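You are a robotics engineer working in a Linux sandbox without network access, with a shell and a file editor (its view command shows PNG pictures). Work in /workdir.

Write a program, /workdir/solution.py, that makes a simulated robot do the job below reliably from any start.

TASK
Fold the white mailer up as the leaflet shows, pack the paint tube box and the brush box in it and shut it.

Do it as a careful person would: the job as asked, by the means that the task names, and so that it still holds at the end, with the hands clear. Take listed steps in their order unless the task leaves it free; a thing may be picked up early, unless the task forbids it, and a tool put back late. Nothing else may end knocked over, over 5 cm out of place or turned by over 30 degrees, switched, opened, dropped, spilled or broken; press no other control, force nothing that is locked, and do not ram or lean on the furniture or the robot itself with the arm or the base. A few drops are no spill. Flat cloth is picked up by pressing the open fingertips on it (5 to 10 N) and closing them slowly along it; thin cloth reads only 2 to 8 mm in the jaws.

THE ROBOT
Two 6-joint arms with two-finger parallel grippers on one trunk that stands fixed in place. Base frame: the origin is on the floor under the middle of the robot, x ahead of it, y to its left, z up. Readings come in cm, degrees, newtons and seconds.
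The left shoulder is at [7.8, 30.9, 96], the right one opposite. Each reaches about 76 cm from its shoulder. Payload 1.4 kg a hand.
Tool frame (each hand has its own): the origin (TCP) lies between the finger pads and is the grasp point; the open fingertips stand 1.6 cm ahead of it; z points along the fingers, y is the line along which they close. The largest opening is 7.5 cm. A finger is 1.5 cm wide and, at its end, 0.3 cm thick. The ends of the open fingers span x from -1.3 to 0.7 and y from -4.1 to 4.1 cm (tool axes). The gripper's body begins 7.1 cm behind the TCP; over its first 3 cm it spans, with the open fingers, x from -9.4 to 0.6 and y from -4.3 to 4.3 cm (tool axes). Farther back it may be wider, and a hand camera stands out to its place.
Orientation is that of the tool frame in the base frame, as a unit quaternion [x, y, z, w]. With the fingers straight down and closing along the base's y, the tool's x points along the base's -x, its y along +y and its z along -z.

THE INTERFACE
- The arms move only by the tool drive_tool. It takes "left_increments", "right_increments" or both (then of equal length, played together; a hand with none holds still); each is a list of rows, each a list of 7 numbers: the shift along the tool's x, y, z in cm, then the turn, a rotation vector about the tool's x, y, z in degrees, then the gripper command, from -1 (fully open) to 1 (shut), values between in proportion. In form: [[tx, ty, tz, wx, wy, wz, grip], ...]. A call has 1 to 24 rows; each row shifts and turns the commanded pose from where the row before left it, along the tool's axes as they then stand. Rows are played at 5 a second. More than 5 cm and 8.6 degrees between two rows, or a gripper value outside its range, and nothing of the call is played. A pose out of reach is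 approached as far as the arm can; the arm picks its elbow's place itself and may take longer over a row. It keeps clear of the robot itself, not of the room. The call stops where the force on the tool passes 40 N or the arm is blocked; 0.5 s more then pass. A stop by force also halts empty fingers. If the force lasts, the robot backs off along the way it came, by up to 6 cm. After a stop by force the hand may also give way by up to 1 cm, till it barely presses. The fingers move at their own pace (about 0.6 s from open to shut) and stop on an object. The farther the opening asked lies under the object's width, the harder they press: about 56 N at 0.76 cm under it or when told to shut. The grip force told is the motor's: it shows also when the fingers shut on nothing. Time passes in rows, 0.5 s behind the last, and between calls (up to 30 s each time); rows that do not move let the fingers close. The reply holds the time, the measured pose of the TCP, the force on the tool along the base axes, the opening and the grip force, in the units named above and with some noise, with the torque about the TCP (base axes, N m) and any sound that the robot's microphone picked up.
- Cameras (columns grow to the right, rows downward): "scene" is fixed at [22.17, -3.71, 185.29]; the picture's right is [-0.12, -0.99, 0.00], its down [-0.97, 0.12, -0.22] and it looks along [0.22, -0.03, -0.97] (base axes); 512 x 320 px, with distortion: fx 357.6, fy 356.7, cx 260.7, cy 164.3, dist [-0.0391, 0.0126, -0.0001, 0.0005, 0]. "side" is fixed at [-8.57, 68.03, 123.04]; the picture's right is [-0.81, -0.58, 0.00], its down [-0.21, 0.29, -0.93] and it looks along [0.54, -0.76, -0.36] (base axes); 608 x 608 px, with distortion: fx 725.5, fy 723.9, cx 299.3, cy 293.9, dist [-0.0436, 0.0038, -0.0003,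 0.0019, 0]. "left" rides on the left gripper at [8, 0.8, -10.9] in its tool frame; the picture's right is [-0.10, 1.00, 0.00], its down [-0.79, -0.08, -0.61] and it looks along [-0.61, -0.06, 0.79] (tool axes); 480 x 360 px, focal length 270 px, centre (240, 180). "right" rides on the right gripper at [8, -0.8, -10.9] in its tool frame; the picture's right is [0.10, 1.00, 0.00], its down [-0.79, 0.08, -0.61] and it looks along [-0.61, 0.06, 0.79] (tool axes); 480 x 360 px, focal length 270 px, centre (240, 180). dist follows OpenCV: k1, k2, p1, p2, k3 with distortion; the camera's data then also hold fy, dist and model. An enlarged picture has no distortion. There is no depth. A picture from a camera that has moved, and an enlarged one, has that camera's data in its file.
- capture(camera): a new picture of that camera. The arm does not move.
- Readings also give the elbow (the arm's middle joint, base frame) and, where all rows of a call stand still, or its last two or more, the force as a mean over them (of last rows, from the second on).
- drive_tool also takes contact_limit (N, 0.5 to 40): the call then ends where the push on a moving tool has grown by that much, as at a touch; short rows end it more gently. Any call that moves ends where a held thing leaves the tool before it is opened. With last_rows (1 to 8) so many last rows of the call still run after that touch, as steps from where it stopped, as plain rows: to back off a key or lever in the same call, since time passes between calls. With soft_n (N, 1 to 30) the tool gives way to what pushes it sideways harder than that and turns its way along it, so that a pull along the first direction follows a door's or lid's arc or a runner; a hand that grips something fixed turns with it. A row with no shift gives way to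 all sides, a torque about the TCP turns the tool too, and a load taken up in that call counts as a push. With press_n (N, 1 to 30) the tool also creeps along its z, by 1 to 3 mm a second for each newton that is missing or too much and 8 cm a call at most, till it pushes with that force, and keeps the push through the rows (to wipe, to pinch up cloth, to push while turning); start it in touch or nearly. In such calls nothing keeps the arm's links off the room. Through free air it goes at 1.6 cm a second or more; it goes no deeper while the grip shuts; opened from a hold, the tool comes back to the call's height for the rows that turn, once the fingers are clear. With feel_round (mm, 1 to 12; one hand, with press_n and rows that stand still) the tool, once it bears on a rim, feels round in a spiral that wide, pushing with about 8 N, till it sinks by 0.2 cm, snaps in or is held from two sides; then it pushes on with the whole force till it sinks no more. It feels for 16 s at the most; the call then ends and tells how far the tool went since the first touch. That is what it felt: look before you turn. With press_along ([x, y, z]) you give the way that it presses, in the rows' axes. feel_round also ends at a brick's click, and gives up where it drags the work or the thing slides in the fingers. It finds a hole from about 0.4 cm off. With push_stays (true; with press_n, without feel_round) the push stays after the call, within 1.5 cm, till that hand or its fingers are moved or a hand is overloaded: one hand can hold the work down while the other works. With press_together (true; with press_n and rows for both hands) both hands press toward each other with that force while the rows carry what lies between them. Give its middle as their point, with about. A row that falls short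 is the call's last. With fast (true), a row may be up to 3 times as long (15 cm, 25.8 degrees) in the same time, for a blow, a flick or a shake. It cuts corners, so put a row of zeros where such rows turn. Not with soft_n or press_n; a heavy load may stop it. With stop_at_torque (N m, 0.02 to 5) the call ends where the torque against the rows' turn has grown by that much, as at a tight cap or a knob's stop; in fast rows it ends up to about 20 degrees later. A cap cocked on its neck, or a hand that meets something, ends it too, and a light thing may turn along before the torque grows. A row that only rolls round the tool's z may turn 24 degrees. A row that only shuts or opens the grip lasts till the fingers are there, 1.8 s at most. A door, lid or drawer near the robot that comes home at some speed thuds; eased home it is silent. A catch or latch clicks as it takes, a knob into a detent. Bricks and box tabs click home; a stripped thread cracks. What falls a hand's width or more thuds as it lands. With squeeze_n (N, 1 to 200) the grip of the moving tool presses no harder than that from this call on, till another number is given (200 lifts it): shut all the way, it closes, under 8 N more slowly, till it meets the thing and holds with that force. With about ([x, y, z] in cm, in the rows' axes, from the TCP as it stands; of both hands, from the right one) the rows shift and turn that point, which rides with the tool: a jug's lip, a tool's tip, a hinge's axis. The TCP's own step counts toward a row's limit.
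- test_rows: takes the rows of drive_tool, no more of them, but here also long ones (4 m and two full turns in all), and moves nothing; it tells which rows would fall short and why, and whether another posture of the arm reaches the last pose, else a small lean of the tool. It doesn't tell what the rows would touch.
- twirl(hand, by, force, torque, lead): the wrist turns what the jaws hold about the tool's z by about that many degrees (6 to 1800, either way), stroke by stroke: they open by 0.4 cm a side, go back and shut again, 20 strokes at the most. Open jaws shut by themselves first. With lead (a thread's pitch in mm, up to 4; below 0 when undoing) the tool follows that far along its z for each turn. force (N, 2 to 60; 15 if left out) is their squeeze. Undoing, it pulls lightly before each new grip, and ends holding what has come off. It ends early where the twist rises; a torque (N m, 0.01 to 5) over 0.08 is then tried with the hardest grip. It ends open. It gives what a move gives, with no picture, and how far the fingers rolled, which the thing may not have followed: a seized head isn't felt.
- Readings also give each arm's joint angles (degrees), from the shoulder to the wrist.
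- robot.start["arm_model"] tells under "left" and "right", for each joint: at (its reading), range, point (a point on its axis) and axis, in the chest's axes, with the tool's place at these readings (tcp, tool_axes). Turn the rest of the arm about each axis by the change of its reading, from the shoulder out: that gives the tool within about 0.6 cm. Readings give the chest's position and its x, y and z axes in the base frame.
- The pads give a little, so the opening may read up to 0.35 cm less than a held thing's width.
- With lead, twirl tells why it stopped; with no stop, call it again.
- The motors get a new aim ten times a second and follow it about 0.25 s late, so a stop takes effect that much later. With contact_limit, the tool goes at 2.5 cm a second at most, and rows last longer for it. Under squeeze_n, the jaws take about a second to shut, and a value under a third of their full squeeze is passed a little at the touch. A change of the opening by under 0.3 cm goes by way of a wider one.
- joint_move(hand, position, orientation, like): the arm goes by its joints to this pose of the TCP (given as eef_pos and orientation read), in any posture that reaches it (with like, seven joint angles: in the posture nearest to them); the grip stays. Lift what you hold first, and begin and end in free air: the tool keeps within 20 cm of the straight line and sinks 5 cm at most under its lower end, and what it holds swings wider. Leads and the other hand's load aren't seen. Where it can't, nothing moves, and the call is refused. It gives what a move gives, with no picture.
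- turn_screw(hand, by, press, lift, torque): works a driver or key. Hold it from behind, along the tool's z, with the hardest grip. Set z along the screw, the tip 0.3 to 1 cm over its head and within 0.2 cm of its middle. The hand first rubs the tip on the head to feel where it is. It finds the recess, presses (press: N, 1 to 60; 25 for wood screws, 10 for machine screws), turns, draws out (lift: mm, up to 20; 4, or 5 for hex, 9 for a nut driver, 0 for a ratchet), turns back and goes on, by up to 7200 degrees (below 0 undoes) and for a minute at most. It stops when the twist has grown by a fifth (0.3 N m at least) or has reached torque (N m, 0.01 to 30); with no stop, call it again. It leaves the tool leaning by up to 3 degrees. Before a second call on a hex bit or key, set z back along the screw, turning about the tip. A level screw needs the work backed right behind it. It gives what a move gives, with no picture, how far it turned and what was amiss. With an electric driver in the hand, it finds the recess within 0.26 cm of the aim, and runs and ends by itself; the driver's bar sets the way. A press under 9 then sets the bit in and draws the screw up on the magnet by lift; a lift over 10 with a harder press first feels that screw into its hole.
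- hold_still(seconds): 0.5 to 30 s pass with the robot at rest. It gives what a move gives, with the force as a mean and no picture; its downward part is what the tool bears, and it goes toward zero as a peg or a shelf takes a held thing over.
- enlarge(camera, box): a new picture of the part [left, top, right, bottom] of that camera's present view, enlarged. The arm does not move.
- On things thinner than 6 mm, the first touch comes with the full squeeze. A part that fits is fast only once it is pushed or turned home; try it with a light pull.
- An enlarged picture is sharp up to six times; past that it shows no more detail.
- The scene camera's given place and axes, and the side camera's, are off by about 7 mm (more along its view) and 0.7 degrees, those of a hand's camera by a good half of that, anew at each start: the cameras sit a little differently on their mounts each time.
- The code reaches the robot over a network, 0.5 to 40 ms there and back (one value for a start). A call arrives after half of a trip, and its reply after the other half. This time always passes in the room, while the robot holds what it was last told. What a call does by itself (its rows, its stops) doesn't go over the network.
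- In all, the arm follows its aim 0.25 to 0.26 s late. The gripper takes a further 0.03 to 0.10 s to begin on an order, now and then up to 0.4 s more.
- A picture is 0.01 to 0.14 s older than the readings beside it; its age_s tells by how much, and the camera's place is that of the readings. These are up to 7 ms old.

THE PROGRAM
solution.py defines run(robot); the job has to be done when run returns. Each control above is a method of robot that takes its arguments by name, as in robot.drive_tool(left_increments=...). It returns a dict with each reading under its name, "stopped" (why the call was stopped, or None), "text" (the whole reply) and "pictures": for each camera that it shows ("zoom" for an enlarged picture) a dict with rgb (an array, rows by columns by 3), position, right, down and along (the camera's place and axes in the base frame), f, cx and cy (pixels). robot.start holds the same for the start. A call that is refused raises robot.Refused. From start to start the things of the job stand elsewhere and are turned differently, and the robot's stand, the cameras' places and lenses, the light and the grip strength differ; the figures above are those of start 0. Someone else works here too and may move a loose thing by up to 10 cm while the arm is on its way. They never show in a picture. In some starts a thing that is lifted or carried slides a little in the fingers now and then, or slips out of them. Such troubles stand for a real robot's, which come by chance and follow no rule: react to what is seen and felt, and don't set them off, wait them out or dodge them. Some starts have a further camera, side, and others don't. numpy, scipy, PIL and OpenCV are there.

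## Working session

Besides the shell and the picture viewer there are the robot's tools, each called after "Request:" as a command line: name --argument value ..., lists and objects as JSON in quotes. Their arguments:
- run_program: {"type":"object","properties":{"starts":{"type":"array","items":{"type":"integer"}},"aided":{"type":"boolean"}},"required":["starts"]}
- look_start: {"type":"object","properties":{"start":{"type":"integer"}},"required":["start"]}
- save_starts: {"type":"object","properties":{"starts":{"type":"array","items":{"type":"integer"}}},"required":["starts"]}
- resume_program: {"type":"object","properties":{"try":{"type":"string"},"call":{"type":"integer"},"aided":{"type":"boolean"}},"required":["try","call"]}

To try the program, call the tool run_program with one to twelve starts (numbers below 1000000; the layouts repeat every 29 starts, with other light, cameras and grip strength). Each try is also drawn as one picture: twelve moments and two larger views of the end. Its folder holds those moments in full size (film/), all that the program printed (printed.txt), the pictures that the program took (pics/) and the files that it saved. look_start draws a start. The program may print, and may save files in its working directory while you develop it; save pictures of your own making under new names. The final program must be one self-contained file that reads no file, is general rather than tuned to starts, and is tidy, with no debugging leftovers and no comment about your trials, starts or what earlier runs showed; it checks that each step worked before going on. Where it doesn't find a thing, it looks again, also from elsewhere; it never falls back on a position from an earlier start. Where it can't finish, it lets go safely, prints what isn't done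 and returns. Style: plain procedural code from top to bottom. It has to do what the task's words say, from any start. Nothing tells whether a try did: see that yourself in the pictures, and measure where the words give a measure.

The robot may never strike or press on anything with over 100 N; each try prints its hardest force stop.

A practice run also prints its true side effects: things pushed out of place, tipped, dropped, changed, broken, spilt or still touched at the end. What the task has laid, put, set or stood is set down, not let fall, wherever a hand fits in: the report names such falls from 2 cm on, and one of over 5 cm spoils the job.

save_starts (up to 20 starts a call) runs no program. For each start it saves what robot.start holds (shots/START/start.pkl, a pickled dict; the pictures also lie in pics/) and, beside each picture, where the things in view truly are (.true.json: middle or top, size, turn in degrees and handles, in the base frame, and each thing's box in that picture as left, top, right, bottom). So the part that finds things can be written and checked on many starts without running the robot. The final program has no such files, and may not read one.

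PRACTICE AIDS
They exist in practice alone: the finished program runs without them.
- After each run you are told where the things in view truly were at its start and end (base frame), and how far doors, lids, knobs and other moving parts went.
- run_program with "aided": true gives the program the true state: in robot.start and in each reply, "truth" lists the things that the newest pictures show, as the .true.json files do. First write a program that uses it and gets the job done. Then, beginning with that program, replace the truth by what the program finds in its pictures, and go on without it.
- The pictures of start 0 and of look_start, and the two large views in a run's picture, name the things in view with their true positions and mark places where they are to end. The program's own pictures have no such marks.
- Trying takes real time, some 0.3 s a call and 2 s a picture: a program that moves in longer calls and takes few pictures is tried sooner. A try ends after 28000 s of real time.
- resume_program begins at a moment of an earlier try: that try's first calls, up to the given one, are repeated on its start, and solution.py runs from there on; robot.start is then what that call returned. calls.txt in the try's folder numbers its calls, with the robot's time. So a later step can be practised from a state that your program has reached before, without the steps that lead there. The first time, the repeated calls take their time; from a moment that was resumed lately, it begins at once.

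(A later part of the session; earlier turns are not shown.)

```bash
cd /workdir; cat fin/z_dev.py mk2.py; ls runs/066_start0; ls tools
```

```text
# ================================================================ development logging (not part of the final program)
import builtins, pickle, sys, traceback, time
np.set_printoptions(precision=1,suppress=True,linewidth=200)
DEV={'n':0,'truth':[],'said':0}
TN={'front wall':'front','back wall':'back','lid':'lid','tuck flap':'tuck'}
for _w in HANDS:
    for _a,_b in (('front ear',)*2,('back ear',)*2,('outer wall','outer'),('wall top','top'),('inner wall','inner'),('lid wing','wing')): TN[_w+' '+_a]=_w+' '+_b
def _short(k): return k.replace('left ','L').replace('right ','R').replace('front ear','fe').replace('back ear','be').replace('outer','out').replace('inner','in')
def log(*a): builtins.print(*a,file=open('log.txt','a')); trace('#',*a)
def trace(*a): builtins.print(*a,file=open('trace.txt','a'))
def say(*a):
    log(*a)
    if DEV['said']<8: DEV['said']+=1; builtins.print(' '.join(map(str,a))[:90])
def _where():
    f=sys._getframe(); out=[]
    while f:
        if f.f_code.co_filename==run.__code__.co_filename and f.f_code.co_firstlineno<_where.__code__.co_firstlineno-20 and f.f_code.co_name not in ('go','run','capture','close_up','measure','<genexpr>'): out.append('%s:%d'%(f.f_code.co_name,f.f_lineno-f.f_code.co_firstlineno))
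        f=f.f_back
    return out[0] if out else '?'
def _tang(): return {TN[t['name'][13:]]:t['now'] for t in DEV['truth'] if t['name'][13:] in TN and 'now' in t}
def _tbox():
    t=[t for t in DEV['truth'] if t['name']=='white mailer']
    return t[0] if t else None
def _tstr():
    t=_tbox(); return ' '.join('%s=%.0f'%(_short(k),v) for k,v in sorted(_tang().items()) if abs(v)>=(2.5 if 'grip' in S else .7))+(' @%s %s y%d t%d'%(*t['centre'][:2],t['yaw']+90,t['tilt']) if t else '')
class _Proxy:
    def __init__(s,robot): s.r=robot; s.start=robot.start; s.Refused=robot.Refused
    def __getattr__(s,name):
        def call(**kw):
            DEV['n']+=1; r=getattr(s.r,name)(**kw)
            if name in ('capture','enlarge'): DEV['truth']=list({t['name']:t for t in DEV['truth']+r.get('truth',[])}.values())
            else: DEV['truth']=r.get('truth',[])
            odd=[l for l in r['text'].split('\n') if not l.startswith(('clock','left_','right_','chest','truth','left joints allow','right joints allow','stops so far'))]
            if odd and name not in ('capture','enlarge'): (log if 'click' in odd[0] or 'held thing' in odd[0] else say)(DEV['n'],_where(),'TEXT',[o[:110] for o in odd])
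            return r
        return call
_go,_measure,_run,_item_in,_learn_arms,_best_fit,_fold_flap,_in_tray,_offset,_forked=go,measure,run,item_in,learn_arms,best_fit,fold_flap,in_tray,offset_in_hand,forked
def go(*a,**k):
    r=_go(*a,**k); L=S['last']
    if 'box' in S: trace(DEV['n'],_where(),*['%s %s e%s F%s g%.2f'%(h[0],tip_of(h),(now(h)[0]-S[h]['aim'][0])@S['box'][1],(L[h+'_wrist_force']@S['box'][1]).round().astype(int),jaws(h)) for h in HANDS],'|',_tstr())
    return r
def _pack(v): return {k:(cv2.imencode('.png',x)[1] if k=='rgb' else x) for k,x in v.items() if k not in ('index','red','blue','green','free')}
def _dump(tag,views,**k):
    pickle.dump(dict(k,tag=tag,views=[_pack(v) for v in views],truth=DEV['truth'],S={a:b for a,b in S.items() if a not in ('robot','overview','last')}),open('d%03d_%s.pkl'%(DEV['n'],tag.replace(':','')),'wb'))
def best_fit(views,poses,guesses,free):
    _dump(_where(),views,guesses=guesses,free=free); DEV['fit']=r=_best_fit(views,poses,guesses,free); return r
def measure(*free,**k):
    before=S['box']; r=_measure(*free,**k); o,R=S['box']; t=_tbox(); T=_tang()
    log(DEV['n'],_where(),'sc %.0f/%.0f'%(DEV['fit'][0],DEV['fit'][3]),'moved',(o-before[0])[:2],'e',(o-t['centre'])[:2] if t else o[:2],'%.1f'%(rvec(R)[2]-(t['yaw']+90 if t else 0)),*['%s %.0f(%s)'%(_short(f),S['angles'][f],'%.0f'%T[f] if f in T else '?') for f in free],'|',_tstr())
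    return r
def item_in(view,hand):
    r=_item_in(view,hand); t=[t for t in DEV['truth'] if t['name']==ITEMS[hand]['name']]; _dump('item',[view],hand=hand)
    log(DEV['n'],_where(),'item',hand[0],view['camera'],r and (r[0],round(r[1]),r[2]),t and (t[0]['centre'],t[0]['yaw'],t[0]['tilt'])); return r
def learn_arms(views,pose):
    _dump('calib',views); r=_learn_arms(views,pose); t=_tbox(); log('calib',r[1],r[0][0],'%.1f'%rvec(r[0][1])[2],_tstr(),*[S[h]['mount'] for h in HANDS],{k:round(float(v),3) for k,v in S['tints'].items()}); return r
def fold_flap(*a,**k):
    r=_fold_flap(*a,**k)
    if not r: say(DEV['n'],'FLAP MISSED',_where())
    return r
def in_tray(views,hand):
    r=_in_tray(views,hand); log('in tray',r,[(t['name'],to_box(np.array(t['centre'])),t.get('tilt')) for t in DEV['truth'] if t['name'].endswith('box')]); return r
def offset_in_hand(view,hand):
    r=_offset(view,hand); log('in hand',r,[(np.array(t['centre'])-now(hand)[0])@S['box'][1] for t in DEV['truth'] if t['name']==ITEMS[hand]['name']]); return r
def forked():
    r=_forked(); trace('forked',np.array(r)); return r
def _staged(name,f):
    def g():
        if DEV.get('over'): return
        try: f()
        except Exception: log(traceback.format_exc()); raise
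        log('== %s at call %d, t=%.0f'%(f.__name__,DEV['n'],S['last']['clock'])); DEV['over']=name==UNTIL
    return name,g
STEPS=[_staged(*s) for s in STEPS]
def run(robot):
    DEV['truth']=robot.start.get('truth',[]); _run(_Proxy(robot))
# usage: mk2.py [final] [until=STEPNAME] [extra=FILE]
import sys,glob,py_compile
a=dict((x.split('=')+[1])[:2] for x in sys.argv[1:]); src=''.join(open(f).read() for f in sorted(glob.glob('/workdir/fin/[a-i]_*.py')))
if 'final' not in a: src+=open('/workdir/fin/z_dev.py').read()+f'UNTIL={a.get("until")!r}\n'+(open(a['extra']).read() if 'extra' in a else '')
open('/workdir/solution.py','w').write(src); py_compile.compile('/workdir/solution.py')
calls.txt
d011_calib.pkl
d011_item.pkl
d013_item.pkl
d022_item.pkl
d024_item.pkl
d033_item.pkl
d037_scoop11.pkl
d048_scoop31.pkl
d055_raise_back_off_table14.pkl
d063_take_lid10.pkl
d070_take_lid28.pkl
d086_retake_lid11.pkl
d096_take_front16.pkl
d111_crease_front19.pkl
d126_fold_ear8.pkl
d140_fold_ear8.pkl
d151_fold_ear8.pkl
d158_fold_side15.pkl
d172_change_hands8.pkl
d177_change_hands16.pkl
d190_fold_ear8.pkl
d201_fold_ear8.pkl
d208_fold_side15.pkl
d223_free_tray11.pkl
d225_item.pkl
d232_pack10.pkl
d239_pack17.pkl
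d241_item.pkl
d249_item.pkl
d250_item.pkl
d252_item.pkl
d259_pack10.pkl
d266_pack17.pkl
d270_fold_wings8.pkl
d276_fold_wings18.pkl
d290_fold_wings21.pkl
d296_fold_wings8.pkl
d302_fold_wings18.pkl
d314_fold_wings21.pkl
d321_fold_tuck3.pkl
d329_fold_tuck16.pkl
d336_fork_upright_lid11.pkl
d348_shut_lid4.pkl
d358_shut_lid9.pkl
film.png
log.txt
printed.txt
solution.py
trace.txt
an1.py
an2.py
c1.py
c2.py
c3.py
c4.py
c5.py
c6.py
c7.py
dev.py
dry.py
dv.py
eq.py
f1.py
g1.py
geo.py
leaf.json
lf.py
meas.py
mont.py
ortho.py
ov.py
pri.py
t1.py
t10.py
t2.py
t3.py
t4.py
t5.py
t6.py
t7.py
t8.py
t9.py
top.py
```

```bash
cd /workdir; cat fin/c_views.py
```

```text
# ---------------------------------------------------------------- pictures

TABLE_TINT = 0.09  # how far the table's colour index lies over the card's
FINGER_ENDS = np.array([[.6, -3.86, 1.3], [.6, 3.86, 1.3]])  # of the open fingers, in the tool frame
ITEMS = {LEFT: {'name': 'brush box', 'colour': 'red', 'size': (12, 3, 1.2)},
         RIGHT: {'name': 'paint tube box', 'colour': 'blue', 'size': (8.5, 4, 1.2)}}


def project(view, points):
    """Pixel places and depths of points."""
    d = (np.asarray(points, float) - view['position']) @ view['axes']
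    depth = np.maximum(d[..., 2], 1e-3)
    x, y = d[..., 0] / depth, d[..., 1] / depth
    if view.get('dist') is not None:
        k1, k2, p1, p2, k3 = view['dist']
        r = np.minimum(x * x + y * y, 2)
        gain = 1 + k1 * r + k2 * r ** 2 + k3 * r ** 3
        x, y = x * gain + 2 * p1 * x * y + p2 * (r + 2 * x * x), y * gain + p1 * (r + 2 * y * y) + 2 * p2 * x * y
    return np.stack([view['f'] * x + view['cx'], view.get('fy', view['f']) * y + view['cy']], -1), d[..., 2]


def pick(image, pixels, outside=0.0):
    """An image's values at rows of pixel places."""
    pixels = np.clip(pixels - .5, -9, 9999).astype(np.float32)
    return cv2.remap(image, pixels[..., 0], pixels[..., 1], cv2.INTER_LINEAR, borderValue=outside)


def cover(view, shapes, solid=False):
    """Mask of what flat polygons, or the hulls of point sets, cover in a view."""
    mask = np.zeros(view['rgb'].shape[:2], np.uint8)
    pixels, depths = project(view, np.vstack(shapes))
    ends = np.cumsum([len(shape) for shape in shapes])
    for shape, end in zip(shapes, ends):
        q, near = pixels[end - len(shape):end], depths[end - len(shape):end] - 1
        if near.max() <= 0:
            continue
        if near.min() < 0:
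            kept = []
            for i, a in enumerate(shape):
                kept += [a] * int(near[i] >= 0)
                others = range(len(shape)) if solid else [(i + 1) % len(shape)]
                kept += [a + (shape[j] - a) * near[i] / (near[i] - near[j]) for j in others if near[i] * near[j] < 0]
            q = project(view, kept)[0]
        q = ((q - .5) * 16).astype(np.int32)
        cv2.fillPoly(mask, [cv2.convexHull(q) if solid else q], 1, shift=4)
    return mask


def block(xs, ys, zs):
    return np.array([[x, y, z] for x in xs for y in ys for z in zs], float)


def tube(a, b, radius):
    a, b, turns = np.array(a, float), np.array(b, float), np.arange(0, 360, 45)
    ring = radius * np.c_[cos(turns), sin(turns)] @ frame(b - a, x=[.3, .5, .8])[:, :2].T
    return np.vstack([a + ring, b + ring])


def arm_hulls(hand, q, gap, margin, camera=True):
    """Point sets whose hulls hold an arm and its gripper, with a margin round the fingers."""
    tip, R = true_pose(hand, q)
    inner, camera_at = gap / 2 - margin, np.array([8.7, .8 * SIDE[hand], -12])
    levels = [(1.45 + margin, -.6, .3), (-.85, -2.6, .6), (-4, -5.5, 1.9), (-6, -9.4, 2.3), (-7.1, -9.4, 2.3)]
    slices = [block((x - margin, .7 + margin), (inner, inner + thick + 2 * margin), [z]) for z, x, thick in levels]
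    parts = [np.vstack(pair) * [1, s, 1] for pair in zip(slices, slices[1:]) for s in (1, -1)]
    parts.append(block((-9.4 - margin, .8 + margin), (-4.3 - margin, 4.3 + margin), (-9 - 3 * margin, -6.8)))
    if not camera:
        return [tip + (part - TIP) @ R.T for part in parts]
    parts += [tube((-4.45, 0, -10), (-4.45, 0, -20), 4.3), tube((-2, 0, -13), camera_at, 1 + margin),
              camera_at + block(*[(-2.4, 2.4)] * 3)]
    points = links(hand, q + S[hand]['errors'][:6])[0]
    way = unit(points[3] - points[2])
    points = [*points, points[3] + 11 * np.cross(way, unit(np.cross(UP, points[0] - shoulder(hand))))]
    return [tip + (part - TIP) @ R.T for part in parts] + [tube(a, b, 4.8) for a, b in zip(points, points[1:])]


def as_view(camera, picture):
    """A picture with its colour index, and with the readings that belong to it."""
    view = dict(picture, camera=camera, position=np.array(picture['position'], float),
                axes=np.stack([picture[k] for k in ('right', 'down', 'along')], 1),
                arms={hand: (joints(hand), jaws(hand)) for hand in HANDS})
    red, green, blue = cv2.split(cv2.GaussianBlur(picture['rgb'].astype(np.float32), (0, 0), .7))
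    view['index'] = np.where(red < 246, (green - red) / (green + red + 40), -1)
    view['red'] = red > 1.55 * np.maximum(green, blue) + 8
    view['blue'] = (blue > 1.25 * red + 8) & (blue > 1.05 * green + 4)
    if camera in HANDS:
        p, R = reading(camera)
        view.update(q=joints(camera), on_tool=(R.T @ (view['position'] - p) - TIP, R.T @ view['axes']))
    return view


def nudged(view, by):
    """The view with its camera shifted, and turned about its pivot."""
    turn, pivot = rot(by[3:]), view['pivot']
    return dict(view, position=pivot + by[:3] + turn @ (view['position'] - pivot), axes=turn @ view['axes'])


def seated(view):
    """The view from its camera's calibrated place, with a mask of what the arms leave free."""
    camera = view['camera']
    if camera in HANDS:
        tip, R = true_pose(camera, view['q'])
        offset, axes = view['on_tool']
        view = dict(view, pivot=tip, position=tip + R @ (offset + S[camera]['mount']), axes=R @ axes)
    else:
        view = nudged(dict(view, pivot=view['position']), S['scene error'])
    hulls = [hull for hand, arm in view['arms'].items()
             for hull in arm_hulls(hand, *arm, .15 if hand == camera else .6, hand != camera)]
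    return dict(view, free=1 - cover(view, hulls, solid=True).astype(np.float32))


def tinted(view):
    """The view with a map that is 0 on the card and 1 on the green table, and the items masked."""
    green = 1 + (view['index'] - S['tints'][view['camera']]) / TABLE_TINT
    items = cv2.dilate((view['red'] | view['blue']).astype(np.uint8), np.ones((5, 5)))
    return dict(view, green=np.clip(green, -.3, 1.3), free=view['free'] * (1 - items))


def on_plane(view, height):
    """Where each pixel's ray meets a level plane (lens distortion left aside)."""
    rows, columns = np.indices(view['index'].shape) + .5
    rays = np.dstack([(columns - view['cx']) / view['f'], (rows - view['cy']) / view['f'], np.ones(rows.shape)])
    rays = rays @ view['axes'].T
    return view['position'][:2] + rays[..., :2] * (height - view['position'][2]) / np.minimum(rays[..., 2:], -1e-3)


def in_work_area(places):
    return (np.abs(places - [52, 0]) < [32, 48]).all(-1)


def learn_tint(views):
    """The table's colour index in one camera: the upper of the levels seen in the work area."""
    values = np.concatenate([v['index'][in_work_area(on_plane(v, TABLE)) & (v['free'] > 0)] for v in views])
    S['tints'][views[0]['camera']] = np.median(values[values > np.percentile(values, 92) - TABLE_TINT / 2])


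def outline(view, rims, faces):
    """The rim samples that lie on a model's outline: numbers, 3-D normals, pixels, normals there, cm a pixel."""
    points, outward, facing = rims.transpose(1, 0, 2)
    rays = points - view['position']
    normals = np.cross(np.cross(outward, facing), rays)
    normals /= np.linalg.norm(normals, axis=1, keepdims=True)
    normals *= np.sign((normals * (outward + facing)).sum(1, keepdims=True))
    pixels, depths = project(view, points)
    across = normals @ view['axes'][:, :2]
    length = np.linalg.norm(across, axis=1)
    across /= length[:, None]
    beside = pixels[:, None] + across[:, None] * [[2], [3.5]]
    keep = ((normals * outward).sum(1) >= 0) & ((normals * facing).sum(1) >= 0) & (depths > 2)
    keep &= pick(cover(view, faces).astype(np.float32), beside, 1.0).max(1) < .5
    keep = np.flatnonzero(keep)
    return keep, normals[keep], pixels[keep], across[keep], (depths * length / view['f'])[keep]


def edge_offsets(view, pixels, across, reach):
    """How many pixels outward of each place the nearest step from card to table lies; NaN for none."""
    steps = np.arange(-int(reach.max()) - 4, int(reach.max()) + 5)
    line = pixels[:, None] + steps[:, None] * across[:, None]
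    green, free = pick(view['green'], line), pick(view['free'], line) > .99
    inner, outer = green[:, 2:-4], green[:, 3:-3]
    found = (inner < .5) & (outer >= .5) & (green[:, 4:-2] + green[:, 5:-1] + green[:, 6:] > 1.95)
    found &= free[:, :-6] & free[:, 3:-3] & free[:, 6:] & (np.minimum(green[:, 1:-5], green[:, :-6]) < .35)
    offsets = steps[2:-4] + (.5 - inner) / np.maximum(outer - inner, 1e-6)
    offsets = np.where(found & (np.abs(offsets) < reach[:, None]), offsets, np.inf)
    nearest = offsets[np.arange(len(offsets)), np.abs(offsets).argmin(1)]
    return np.where(np.isinf(nearest), np.nan, nearest)


def sweep(view, pose, angles, reach, turn, step):
    """The shift and turn on the table that lay the model's outline best on the picture's."""
    rims, faces, _ = mailer(pose, angles)
    keep, normals = outline(view, rims, faces)[:2]
    points, normals = rims[keep, 0][::2] - pose[0], normals[::2]
    shifts = block(*[np.arange(-reach, reach + step / 2, step)] * 2, [0])
    green = cv2.blur(np.clip(view['green'], 0, 1), (3, 3)) * view['free']
    found = []
    for yaw in np.arange(-turn, turn + step, 3 * step):
        R = rot(yaw * UP)
        inner, outer = (pick(green, project(view, pose[0] + shifts[:, None] + (points + d * normals) @ R.T)[0])
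                        for d in (-.7 * step, .7 * step))
        score = (outer - 1.5 * inner).mean(1)
        found.append((score.max(), pose[0] + shifts[score.argmax()], R @ pose[1]))
    return max(found, key=lambda each: each[0])[1:]


def fit(views, pose, angles, spread, play):
    """Fit pose, fold angles and small camera errors to the mailer's outline in all views at once.

    spread holds the uncertainty of the pose (shift, turn) and of each hinge, play that of each camera.
    Returns pose, angles, camera errors, the length of outline matched and that which lies on bare table.
    """
    sigma = np.concatenate([spread, *play]) + 1e-6
    x, own = np.zeros(len(sigma)), 6 + len(HINGES)
    for scale in (2.5, 2.5, 1.8, 1.2, .8, .5, .3, .2, .1):
        pose_x = pose[0] + x[:3], rot(x[3:6]) @ pose[1]
        angles_x = {name: angles.get(name, 0) + d for name, d in zip(HINGES, x[6:])}
        rims, faces, hinges = mailer(pose_x, angles_x)
        rows, matched, bare = [np.zeros((0, len(x) + 3))], 0, 0
        for k, view in enumerate(views):
            view = nudged(view, x[own + 6 * k:][:6])
            keep, normals, pixels, across, size = outline(view, rims, faces)
            if not len(keep):
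                continue
            points, J = rims[keep, 0], np.zeros((len(keep), len(x)))
            swing = np.cross(points[:, None] - hinges[:, 0], normals[:, None])
            J[:, :6] = np.c_[normals, np.radians(np.cross(points - pose_x[0], normals))]
            J[:, 6:own] = np.radians((swing * hinges[:, 1]).sum(2)) * MOVED_BY[keep]
            J[:, own + 6 * k:][:, :6] = -np.c_[normals, np.radians(np.cross(points - view['pivot'], normals))]
            reach = np.hypot(scale * np.linalg.norm(J * sigma, axis=1), .15 + 1.5 * size)
            miss = edge_offsets(view, pixels, across, np.minimum(reach / size, 70)) * size
            rows.append(np.c_[J, miss, reach, .12 + size][~np.isnan(miss)])
            inside = pixels[:, None] - across[:, None] * np.linspace(-3, 4, 8)[:, None]
            matched += .4 * (~np.isnan(miss)).sum()
            bare += .4 * (((pick(view['green'], inside) * pick(view['free'], inside)).min(1) > .6) & np.isnan(miss)).sum()
        rows = np.vstack(rows)
        J, (miss, reach, noise) = rows[:, :-3], rows[:, -3:].T
        step = np.zeros(len(x))
        for soft in (1, .5, .3, .25):
            weight = 1 / noise ** 2 / (1 + ((miss - J @ step) / (soft * reach)) ** 2) ** 2
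            step = np.linalg.solve((J.T * weight) @ J + np.diag(sigma ** -2.0), (J.T * weight) @ miss - x / sigma ** 2)
        x += step
    angles_x = {name: angles.get(name, 0) + d for name, d in zip(HINGES, x[6:])}
    return (pose[0] + x[:3], rot(x[3:6]) @ pose[1]), angles_x, x[own:].reshape(-1, 6), matched, bare


def finger_ends(view, brightness):
    """The pixel places of the open fingers' ends, or None where they don't stand out."""
    found = []
    for q in project(view, FINGER_ENDS)[0].astype(int) - 30:
        patch = cv2.resize(brightness[q[1]:q[1] + 70, q[0]:q[0] + 60], None, fx=5, fy=5, interpolation=cv2.INTER_CUBIC)
        level = (np.percentile(patch[-60:], 20) + np.percentile(patch[:100], 25)) / 2
        for _ in range(3):
            count, labels = cv2.connectedComponents((patch < level).astype(np.uint8))
            sizes = np.bincount(labels[-1], minlength=count) * (np.arange(count) > 0)
            rows, columns = np.nonzero(labels == sizes.argmax())
            top = rows.min()
            if top < 25 or not sizes.any():
                return None
            column, end = columns[rows < top + 8].mean(), rows < top + 40
            around = patch[top - 25:top + 10, max(0, int(column) - 25):int(column) + 25]
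            level = (np.percentile(around, 35) + np.median(patch[rows[end], columns[end]])) / 2
        found.append(q + [(column + .5) / 5, top / 5])
    return np.array(found)


def learn_mount(views):
    """How far a hand's camera sits off its given place, from its views of the open fingers."""
    offset, axes = views[0]['on_tool']
    view = dict(views[0], position=offset + TIP, axes=axes)
    seen = finger_ends(view, np.max([v['rgb'][..., 1] for v in views], 0).astype(np.float32))
    if seen is not None:
        shift = least_squares(lambda x: (project(view, FINGER_ENDS - x)[0] - seen).ravel(), ZERO).x
        S[view['camera']]['mount'] = shift if np.linalg.norm(shift) < 2 else ZERO


def learn_arms(views, pose):
    """Fit both arms' errors and the flat blank's pose to the hand cameras' views of it.

    Returns that pose, and how many views agree with it for the hand that has fewer.
    """
    rough = pose
    for play in ([1, 1, 1, 4, 4, 4], [.5, .5, .5, 2, 2, 2]):
        sightings = []
        for view in map(seated, views):
            hand = view['camera']
            (by,), matched, bare = fit([tinted(view)], pose, {}, np.zeros(6 + len(HINGES)), [play])[2:]
            tip, R = true_pose(hand, view['q'])
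            if matched > 20 + 3 * bare:
                sightings.append((hand, view['q'], (tip + by[:3] - pose[0]) @ pose[1], pose[1].T @ rot(by[3:]) @ R))

        def unpack(x):
            return (rough[0] + [*x[:2], 0], rot(x[2] * UP) @ rough[1]), dict(zip(HANDS, x[3:].reshape(2, 12)))

        def misses(x):
            (origin, axes), errors = unpack(x)
            rows = [x / ([1, 1, .7] + ([1.5] * 6 + [.6] * 3 + [.5] * 3) * 2)]
            for hand, q, tip, R in sightings:
                p, Q = true_pose(hand, q, errors[hand])
                rows += [(p - origin - axes @ tip) / .1, rvec(Q @ R.T @ axes.T) / .25]
            return np.concatenate(rows)

        result = least_squares(misses, np.zeros(27), loss='soft_l1', f_scale=3)
        pose, errors = unpack(result.x)
        for hand in HANDS:
            S[hand]['errors'] = errors[hand]
    agree = np.abs(result.fun[27:].reshape(-1, 6)).max(1, initial=0) < 5
    return pose, min(sum(ok for ok, seen in zip(agree, sightings) if seen[0] == hand) for hand in HANDS)


def patch_of(view, colour, zone=True):
    """Points on the hull of the largest patch of a colour, except where it is cut off; and its pixels."""
    mask = cv2.morphologyEx((view[colour] & zone).astype(np.uint8), cv2.MORPH_CLOSE, np.ones((5, 5)))
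    count, labels, stats, _ = cv2.connectedComponentsWithStats(mask * (view['free'] > 0))
    if count < 2 or stats[1:, 4].max() < 20:
        return np.zeros((0, 2)), mask > 0
    patch = cv2.dilate((labels == 1 + stats[1:, 4].argmax()).astype(np.uint8), np.ones((3, 3))) > 0
    hull = cv2.convexHull(np.argwhere(patch)[:, ::-1].astype(np.float32))[:, 0] + .5
    points = np.vstack([np.linspace(a, b, int(np.linalg.norm(b - a) / 2) + 1, endpoint=False)
                        for a, b in zip(hull, np.roll(hull, 1, 0))])
    clear = cv2.erode(view['free'], np.ones((7, 7)), borderValue=0) * cv2.dilate(patch.astype(np.float32), np.ones((5, 5)))
    return points[pick(clear, points[None])[0] > .99], patch


def fit_block(view, points, size, centre, axes, spread):
    """Fit a block to points on its outline. Returns the mean miss in cm, its centre and its axes."""
    corners = block(*np.outer(size, [-.5, .5]))
    pixel = max(project(view, centre)[1], 5) / view['f']

    def moved(x):
        return centre + axes @ (x[:3] * spread[:3]), axes @ rot(x[3:] * spread[3:])

    def misses(x):
        middle, R = moved(x)
        q = project(view, middle + corners @ R.T)[0]
        q = q[cv2.convexHull(q.astype(np.float32), returnPoints=False)[:, 0]]
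        normals = (np.roll(q, -1, 0) - q) @ [[0, -1], [1, 0]]
        normals /= np.linalg.norm(normals, axis=1, keepdims=True)
        outside = (points @ normals.T - (q * normals).sum(1)).max(1)
        return np.r_[(outside - .5) * pixel / .1, x]

    result = least_squares(misses, np.zeros(6), loss='soft_l1', max_nfev=40)
    return (.1 * np.abs(result.fun[:-6]).mean(), *moved(result.x))


def item_in(view, hand):
    """The place of a hand's item on the table, the azimuth of its length, and whether it stands on edge."""
    length, width, thickness = ITEMS[hand]['size']
    places = on_plane(view, TABLE + 1.5)
    points, patch = patch_of(view, ITEMS[hand]['colour'], in_work_area(places))
    if len(points) < 12:
        return None
    middle = np.median(places[patch], 0)
    along = np.linalg.eigh(np.cov(places[patch].T))[1][:, 1]
    fits = [(*fit_block(view, points, size, np.array([*middle, TABLE + size[2] / 2]),
                        rot((atan(along[1], along[0]) + turn) * UP), np.array([5, 5, .05, .1, .1, 40])), standing)
            for standing, size in ((True, (length, thickness, width)), (False, (length, width, thickness)))
            for turn in (0, 25, -25)]
    miss, centre, R, standing = min(fits, key=lambda each: each[0] * (1 if each[3] else 1.3))
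    bearing = atan(*(centre - shoulder(hand))[1::-1])
    azimuth = bearing + (atan(R[1, 0], R[0, 0]) - bearing + 90) % 180 - 90
    return (centre[:2], azimuth, standing) if miss < .2 + .7 * project(view, centre)[1] / view['f'] else None
```

```bash
cd /workdir; cut -c1-150 runs/066_start0/log.txt
```

```text
calib 3 [40.6 -4.4 74. ] -0.0  @41.1 -4.9 y-1 t0 [ 0.9 -0.1 -0.5] [-0.3  0.4  0.6] {'scene': 0.06, 'left': 0.038, 'right': 0.064}
== calibrate at call 11, t=16
11 clear_table:5 item l scene (array([56. , 11.9]), -61, True) ([56.6, 11.4, 75.5], -61.0, 90)
13 sight_item:8 item l left (array([56. , 11.8]), -61, True) ([56.6, 11.4, 75.5], -61.0, 90)
22 sight_item:8 item l left (array([53.7, 35.2]), 0, True) ([54.8, 34.4, 75.5], -1.0, 90)
22 clear_table:5 item r scene (array([ 55.7, -24.7]), 46, True) ([55.9, -25.3, 76.0], -133.0, 90)
24 sight_item:8 item r right (array([ 55.7, -24.8]), 48, True) ([55.9, -25.3, 76.0], -133.0, 90)
33 sight_item:8 item r right (array([ 53.9, -36. ]), 0, True) ([54.1, -36.3, 76.0], 179.0, 90)
== clear_table at call 33, t=51
37 scoop:11 sc 134/0 moved [-0. -0.] e [-0.5  0.5] 0.9 |  @41.1 -4.9 y-1 t0
48 scoop:31 sc 114/2 moved [-0.4  0.2] e [-0.4  0.5] 0.5 | Rin=27 Rtop=12 @40.6 -4.7 y0 t0
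55 raise_back_off_table:14 sc 90/0 moved [-0.   0.2] e [-0.4  0.4] 0.5 back 13(?) | Rin=27 Rtop=10 @38.4 -2.2 y0 t0
== raise_back_off_table at call 59, t=90
63 take_lid:10 sc 102/0 moved [-0.1 -0.1] e [-0.5  0.3] 0.8 back 13(13) | back=13 @38.4 -2.2 y0 t0
70 take_lid:28 sc 86/0 moved [-0.1  0. ] e [-0.6  0.3] 0.7 | back=87 lid=3 @38.3 -2.2 y0 t0
== take_lid at call 70, t=105
86 retake_lid:11 sc 194/0 moved [-0.3  0.4] e [-0.4  0.4] 0.3 back 85(84) lid 0(1) | back=84 @42.1 -9.0 y-10 t0
== crease_back at call 88, t=160
96 take_front:16 sc 144/0 moved [-1.  -0.2] e [-0.4  0.4] 0.0 front 38(40) back 83(83) | back=83 front=40 lid=4 @41.1 -9.2 y-10 t1
== take_front at call 96, t=175
111 crease_front:19 sc 177/0 moved [0.1 0. ] e [-0.4  0.4] 0.7 front 88(86) back 87(88) | back=88 front=86 Lfe=-7 @41.2 -9.2 y-11 t0
== crease_front at call 111, t=201
123 FLAP MISSED fold_ear:6
126 fold_ear:8 sc 172/0 moved [ 0.5 -0.8] e [-0.5  0.4] 0.7 Lfe 21(54) front 88(86) back 91(92) | back=92 front=86 Lfe=54 lid=-4 @41.8 -10.0 y-11 t0
140 fold_ear:8 sc 169/0 moved [ 0.  -0.1] e [-0.4  0.4] 0.7 Lfe 94(92) front 87(86) back 90(92) | back=92 front=86 Lfe=92 lid=-4 @41.8 -10.1 y-11 t0
151 fold_ear:8 sc 184/0 moved [-0.2 -0. ] e [-0.4  0.4] 1.1 Lbe 94(94) front 86(86) back 86(86) | back=86 front=86 Lbe=94 Lfe=92 lid=-2 @41.6 -10.1 y-
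== fold_ears at call 151, t=266
158 fold_side:15 sc 174/0 moved [-0.7 -0.8] e [-0.4  0.4] 0.3 front 89(86) back 85(84) | back=84 front=86 Lbe=94 Lfe=92 Lin=4 Lout=7 Ltop=4 lid=3 @40.
164 roll_side:19 TEXT ['heard: click']
== fold_side at call 165, t=290
172 change_hands:8 sc 143/0 moved [-0.  -0.2] e [-0.4  0.4] 0.8 front 87(86) back 88(86) | back=86 front=86 Lbe=89 Lfe=89 Lin=97 Lout=90 Ltop=83 Rin=1
177 change_hands:16 sc 158/0 moved [-0.6  0.3] e [-0.5  0.3] 0.4 | back=86 front=86 Lbe=89 Lfe=89 Lin=97 Lout=90 Ltop=83 Rin=13 @41.9 9.0 y10 t1
== change_hands at call 177, t=304
190 fold_ear:8 sc 136/0 moved [0.5 0.4] e [-0.6  0.4] 1.1 Rfe 92(93) front 87(86) back 86(86) | back=86 front=86 Lbe=89 Lfe=89 Lin=97 Lout=90 Ltop=84 
201 fold_ear:8 sc 154/0 moved [-0.2 -0. ] e [-0.6  0.3] 0.8 Rbe 92(93) front 85(86) back 86(86) | back=86 front=86 Lbe=89 Lfe=89 Lin=97 Lout=90 Ltop=8
== fold_ears at call 201, t=344
208 fold_side:15 sc 135/0 moved [-0.6  0.5] e [-0.6  0.2] 0.6 front 84(86) back 86(86) | back=86 front=86 Lbe=89 Lfe=89 Lin=97 Lout=90 Ltop=84 Rbe=93 
214 roll_side:19 TEXT ['heard: click']
== fold_side at call 215, t=367
223 free_tray:11 sc 132/0 moved [-1.5  0.6] e [-0.5  0.3] 0.7 | back=86 Lout=89 Ltop=84 Rbe=89 Rfe=89 Rin=98 Rout=89 Rtop=81 @39.0 0.3 y-1 t0
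225 sight_item:8 item l left (array([53.6, 35.2]), 0, True) ([54.8, 34.4, 75.5], -1.0, 90)
232 pack:10 sc 75/0 moved [-0.1 -0.1] e [-0.6  0.3] 1.0 | back=86 front=86 Lbe=89 Lfe=89 Lin=95 Lout=89 Ltop=84 Rtop=81 @39.0 0.3 y-1 t0
in hand [-0.  -0.3  0.4] [array([ 0.6, -0.3,  0.4])]
239 pack:17 sc 184/0 moved [0. 0.] e [-0.5  0.3] 0.8 | Lbe=89 Lin=95 Lout=89 Ltop=84 Rbe=89 Rin=98 Rout=89 Rtop=81 @39.0 0.3 y-1 t0
in tray True [('paint tube box', array([ 15.8, -36.8,   2. ]), 90), ('brush box', array([ 2. , -0.1,  1.8]), 90)]
241 sight_item:8 item r right (array([ 53.8, -36. ]), 0, True) ([54.1, -36.3, 76.0], 179.0, 90)
245 carry_item:9 TEXT ['stopped in row 18 (right hand): the held thing left the tool; the commanded pose is now the measured one']
249 search_item:5 item r scene None ([38.2, -22.6, 76.0], -96.0, 90)
250 search_item:5 item r right (array([ 37.7, -22.5]), 85, True) ([38.2, -22.6, 76.0], -96.0, 90)
252 sight_item:8 item r right (array([ 37.7, -21.9]), 85, True) ([38.2, -22.6, 76.0], -96.0, 90)
259 pack:10 sc 112/0 moved [-0.1  0.6] e [-0.4  0.4] 0.5 | back=86 front=86 Lout=89 Ltop=84 Rbe=89 Rfe=89 Rin=98 Rout=89 Rtop=81 @38.8 0.8 y0 t0
in hand [-0.7  0.5 -0.2] [array([ 0.3, -0.4, -0.1])]
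266 pack:17 sc 225/0 moved [-0.1 -0. ] e [-0.5  0.3] 0.2 | Lbe=89 Lfe=89 Lin=95 Lout=89 Ltop=84 Rbe=89 Rin=98 Rout=89 Rtop=81 @38.8 0.8 y0 t0
in tray True [('paint tube box', array([-1.2, -1.3,  2.3]), 90), ('brush box', array([ 2.1, -0.1,  1.8]), 90)]
== pack_items at call 266, t=435
270 fold_wings:8 sc 236/0 moved [0. 0.] e [-0.4  0.4] 0.2 lid -1(1) back 87(86) | back=86 Lbe=89 Lin=95 Lout=89 Ltop=84 Rbe=89 Rin=98 Rout=89 Rtop=81 
276 fold_wings:18 sc 191/0 moved [-0.  0.] e [-0.4  0.4] 0.2 lid -2(-0) back 87(86) Rwing -0(0) | back=86 front=86 Lbe=89 Lfe=89 Lin=95 Lout=89 Ltop=8
290 fold_wings:21 sc 196/0 moved [-0.2  0. ] e [-0.4  0.4] 0.1 Rwing 99(94) lid -0(-1) | back=87 Lbe=89 Lin=95 Lout=89 Ltop=84 Rbe=89 Rout=89 Rtop=81 
296 fold_wings:8 sc 256/0 moved [-0.  0.] e [-0.4  0.4] -0.2 lid 0(-0) back 87(?) | Lbe=89 Lin=95 Lout=89 Ltop=84 Rbe=89 Rin=98 Rout=89 Rtop=81 Rwing=
302 fold_wings:18 sc 217/0 moved [-0.2  0. ] e [-0.5  0.4] 0.5 lid 0(0) back 87(87) Lwing 2(1) | back=87 front=86 Ltop=84 Rbe=89 Rfe=89 Rin=98 Rout=89
314 fold_wings:21 sc 182/0 moved [-0.2 -0. ] e [-0.5  0.4] 0.5 Lwing 98(94) lid 1(0) | back=87 Lbe=89 Lout=89 Ltop=84 Lwing=94 Rbe=89 Rin=98 Rout=89 R
== fold_wings at call 317, t=501
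321 fold_tuck:3 sc 168/0 moved [-0.7 -0.1] e [-0.6  0.4] 0.2 lid -1(-0) back 87(87) Lwing 94(94) Rwing 96(94) | back=87 front=86 Lbe=89 Lfe=89 Lin=95 
329 fold_tuck:16 sc 222/0 moved [-0.1 -0. ] e [-0.6  0.3] 0.8 lid 5(4) | back=92 front=86 Lbe=90 Lfe=90 Lin=95 Lout=90 Ltop=84 Lwing=94 lid=4 Rtop=81 
== fold_tuck at call 329, t=517
336 fork_upright_lid:11 sc 104/0 moved [-0.1 -0.1] e [-0.6  0.2] 0.9 | back=92 front=86 Lbe=89 Lfe=90 Lin=93 Lout=89 Ltop=86 Lwing=94 lid=17 Rtop=81 R
348 shut_lid:4 sc 74/0 moved [ 0.5 -0.7] e [-0.8  0.4] 0.5 | back=92 front=82 Lbe=89 Lfe=90 Lin=93 Lout=89 Ltop=86 Lwing=94 lid=92 Rfe=89 Rtop=81 Rwin
358 shut_lid:9 sc 328/0 moved [ 0.  -0.1] e [-0.6  0.3] 0.3 lid 85(92) tuck 89(?) front 88(?) | Lbe=89 Lfe=89 Lin=93 Lout=89 Ltop=86 Lwing=94 lid=92 R
== shut_lid at call 358, t=594
```

```bash
cd /workdir; for s in 8 6 15 18; do echo "--- $s"; grep -E "shut_lid|in hand|in tray|TEXT|MISSED|calib " runs/066_start$s/log.txt | cut -c1-130; done; cat runs/066_start0/printed.txt
```

```text
--- 8
calib 3 [31.  -2.4 74. ] -20.2  @31.9 -2.1 y-20 t0 [ 0.  -0.3  0.5] [-0.2 -0.1 -0.2] {'scene': 0.051, 'left': 0.063, 'right': 0.05
155 roll_side:19 TEXT ['heard: click']
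203 roll_side:19 TEXT ['heard: click']
in hand [-0.1 -0.7  0.7] [array([0.8, 0. , 0.7])]
in tray True [('paint tube box', array([ 12.1, -35.2,   2. ]), 90), ('brush box', array([2.1, 1. , 1.8]), 90)]
in hand [-0.1  0.2  0.1] [array([ 0.7, -0.1,  0.1])]
in tray True [('paint tube box', array([-0.6, -0.5,  2.3]), 90), ('brush box', array([2.1, 1. , 1.8]), 90)]
321 shut_lid:4 sc 78/0 moved [ 0.9 -0.5] e [-1.1 -0.4] -0.8 | back=92 front=80 Lbe=89 Lfe=89 Lin=98 Lout=90 Ltop=81 Lwing=93 lid=9
331 shut_lid:9 sc 370/0 moved [0.1 0. ] e [-0.8 -0.4] -0.6 lid 85(?) tuck 89(?) front 88(?) | Lbe=89 Lfe=89 Lin=98 Lout=90 Ltop=81
== shut_lid at call 331, t=548
--- 6
calib 3 [45.4 -4.6 74. ] 22.9  @45.8 -4.6 y23 t0 [-0.5  0.3 -0.2] [-0.1  0.1  0.2] {'scene': 0.049, 'left': 0.039, 'right': 0.044}
91 take_front:9 TEXT ['stopped in row 9 (right hand): the held thing left the tool; the commanded pose is now the measured one']
150 roll_side:19 TEXT ['heard: click']
198 roll_side:19 TEXT ['heard: click']
in hand [-0.3 -0.4  0.8] [array([ 0.1, -0.1,  0.9])]
in tray True [('paint tube box', array([ 13.9, -35.5,   2. ]), 90), ('brush box', array([1.4, 0.5, 1.8]), 90)]
in hand [-0.6  0.3 -0. ] [array([ 0.5, -0.6,  0.3])]
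in tray True [('paint tube box', array([-1.1, -1.2,  2.3]), 90), ('brush box', array([1.4, 0.5, 1.8]), 90)]
287 FLAP MISSED fold_wings:20
334 lower_lid:11 TEXT ['stopped in row 3 (right hand): the held thing left the tool; the commanded pose is now the measured one']
341 shut_lid:4 sc 64/0 moved [ 0.4 -0.6] e [-0.5  0. ] -1.5 | back=92 front=83 Lbe=89 Lfe=90 Lin=96 Lout=89 Ltop=83 Lwing=94 lid=9
351 shut_lid:9 sc 343/0 moved [ 0.1 -0. ] e [-0.2 -0.1] -0.6 lid 86(?) tuck 87(?) front 89(?) | Lbe=89 Lfe=89 Lin=96 Lout=90 Ltop=
== shut_lid at call 351, t=584
--- 15
calib 3 [49.1  3.9 74. ] 0.8  @49.0 3.8 y1 t0 [ 0.2  0.1 -0.2] [0.1 0.1 0.1] {'scene': 0.056, 'left': 0.06, 'right': 0.056}
123 FLAP MISSED fold_ear:6
167 roll_side:19 TEXT ['heard: click']
216 roll_side:19 TEXT ['heard: click']
in hand [-0.1 -0.1  0.2] [array([0.1, 0.3, 0.4])]
in tray True [('paint tube box', array([ 11.3, -36.4,   2. ]), 90), ('brush box', array([1.4, 0.4, 1.8]), 90)]
in hand [-0.6  0.2  0. ] [array([-0.1, -0.3, -0.1])]
in tray True [('paint tube box', array([-1.5, -0.6,  2.3]), 90), ('brush box', array([1.4, 0.5, 1.8]), 90)]
337 shut_lid:4 sc 65/0 moved [ 0.2 -0.5] e [-0.1  0.1] -0.4 | back=92 front=82 Lbe=90 Lfe=90 Lin=99 Lout=90 Ltop=80 Lwing=93 lid=9
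347 shut_lid:9 sc 329/0 moved [0.1 0.1] e [0.1 0.1] -0.3 lid 86(?) tuck 89(?) front 89(?) | Lbe=90 Lfe=90 Lin=99 Lout=90 Ltop=80 L
== shut_lid at call 347, t=585
--- 18
calib 3 [33.3 14.1 74. ] -27.0  @33.4 14.0 y-27 t0 [-0.6 -0.1  0.6] [-0.1 -0.1  0.1] {'scene': 0.05, 'left': 0.06, 'right': 0.042}
150 roll_side:19 TEXT ['heard: click']
204 roll_side:19 TEXT ['heard: click']
in hand [-0.2  0.1  0.7] [array([0. , 0.6, 0.5])]
in tray True [('paint tube box', array([ 10.2, -35.4,   2. ]), 90), ('brush box', array([1.5, 0.6, 1.8]), 90)]
in hand [-0.1  0.2 -0. ] [array([ 0.1, -0.2,  0.2])]
in tray True [('paint tube box', array([-1.5, -0.5,  2.3]), 90), ('brush box', array([1.6, 0.7, 1.8]), 90)]
327 shut_lid:4 sc 57/0 moved [ 0.5 -0.5] e [-0.2  0.2] -0.6 | back=92 front=82 Lbe=89 Lfe=90 Lin=100 Lout=90 Ltop=79 Lwing=93 lid=
337 shut_lid:9 sc 387/0 moved [-0.1 -0.1] e [-0.1  0.1] -0.0 lid 85(?) tuck 86(?) front 89(?) | Lbe=89 Lfe=89 Lin=100 Lout=90 Ltop
== shut_lid at call 337, t=561
123 FLAP MISSED fold_ear:6
The mailer is folded, packed and shut.
```

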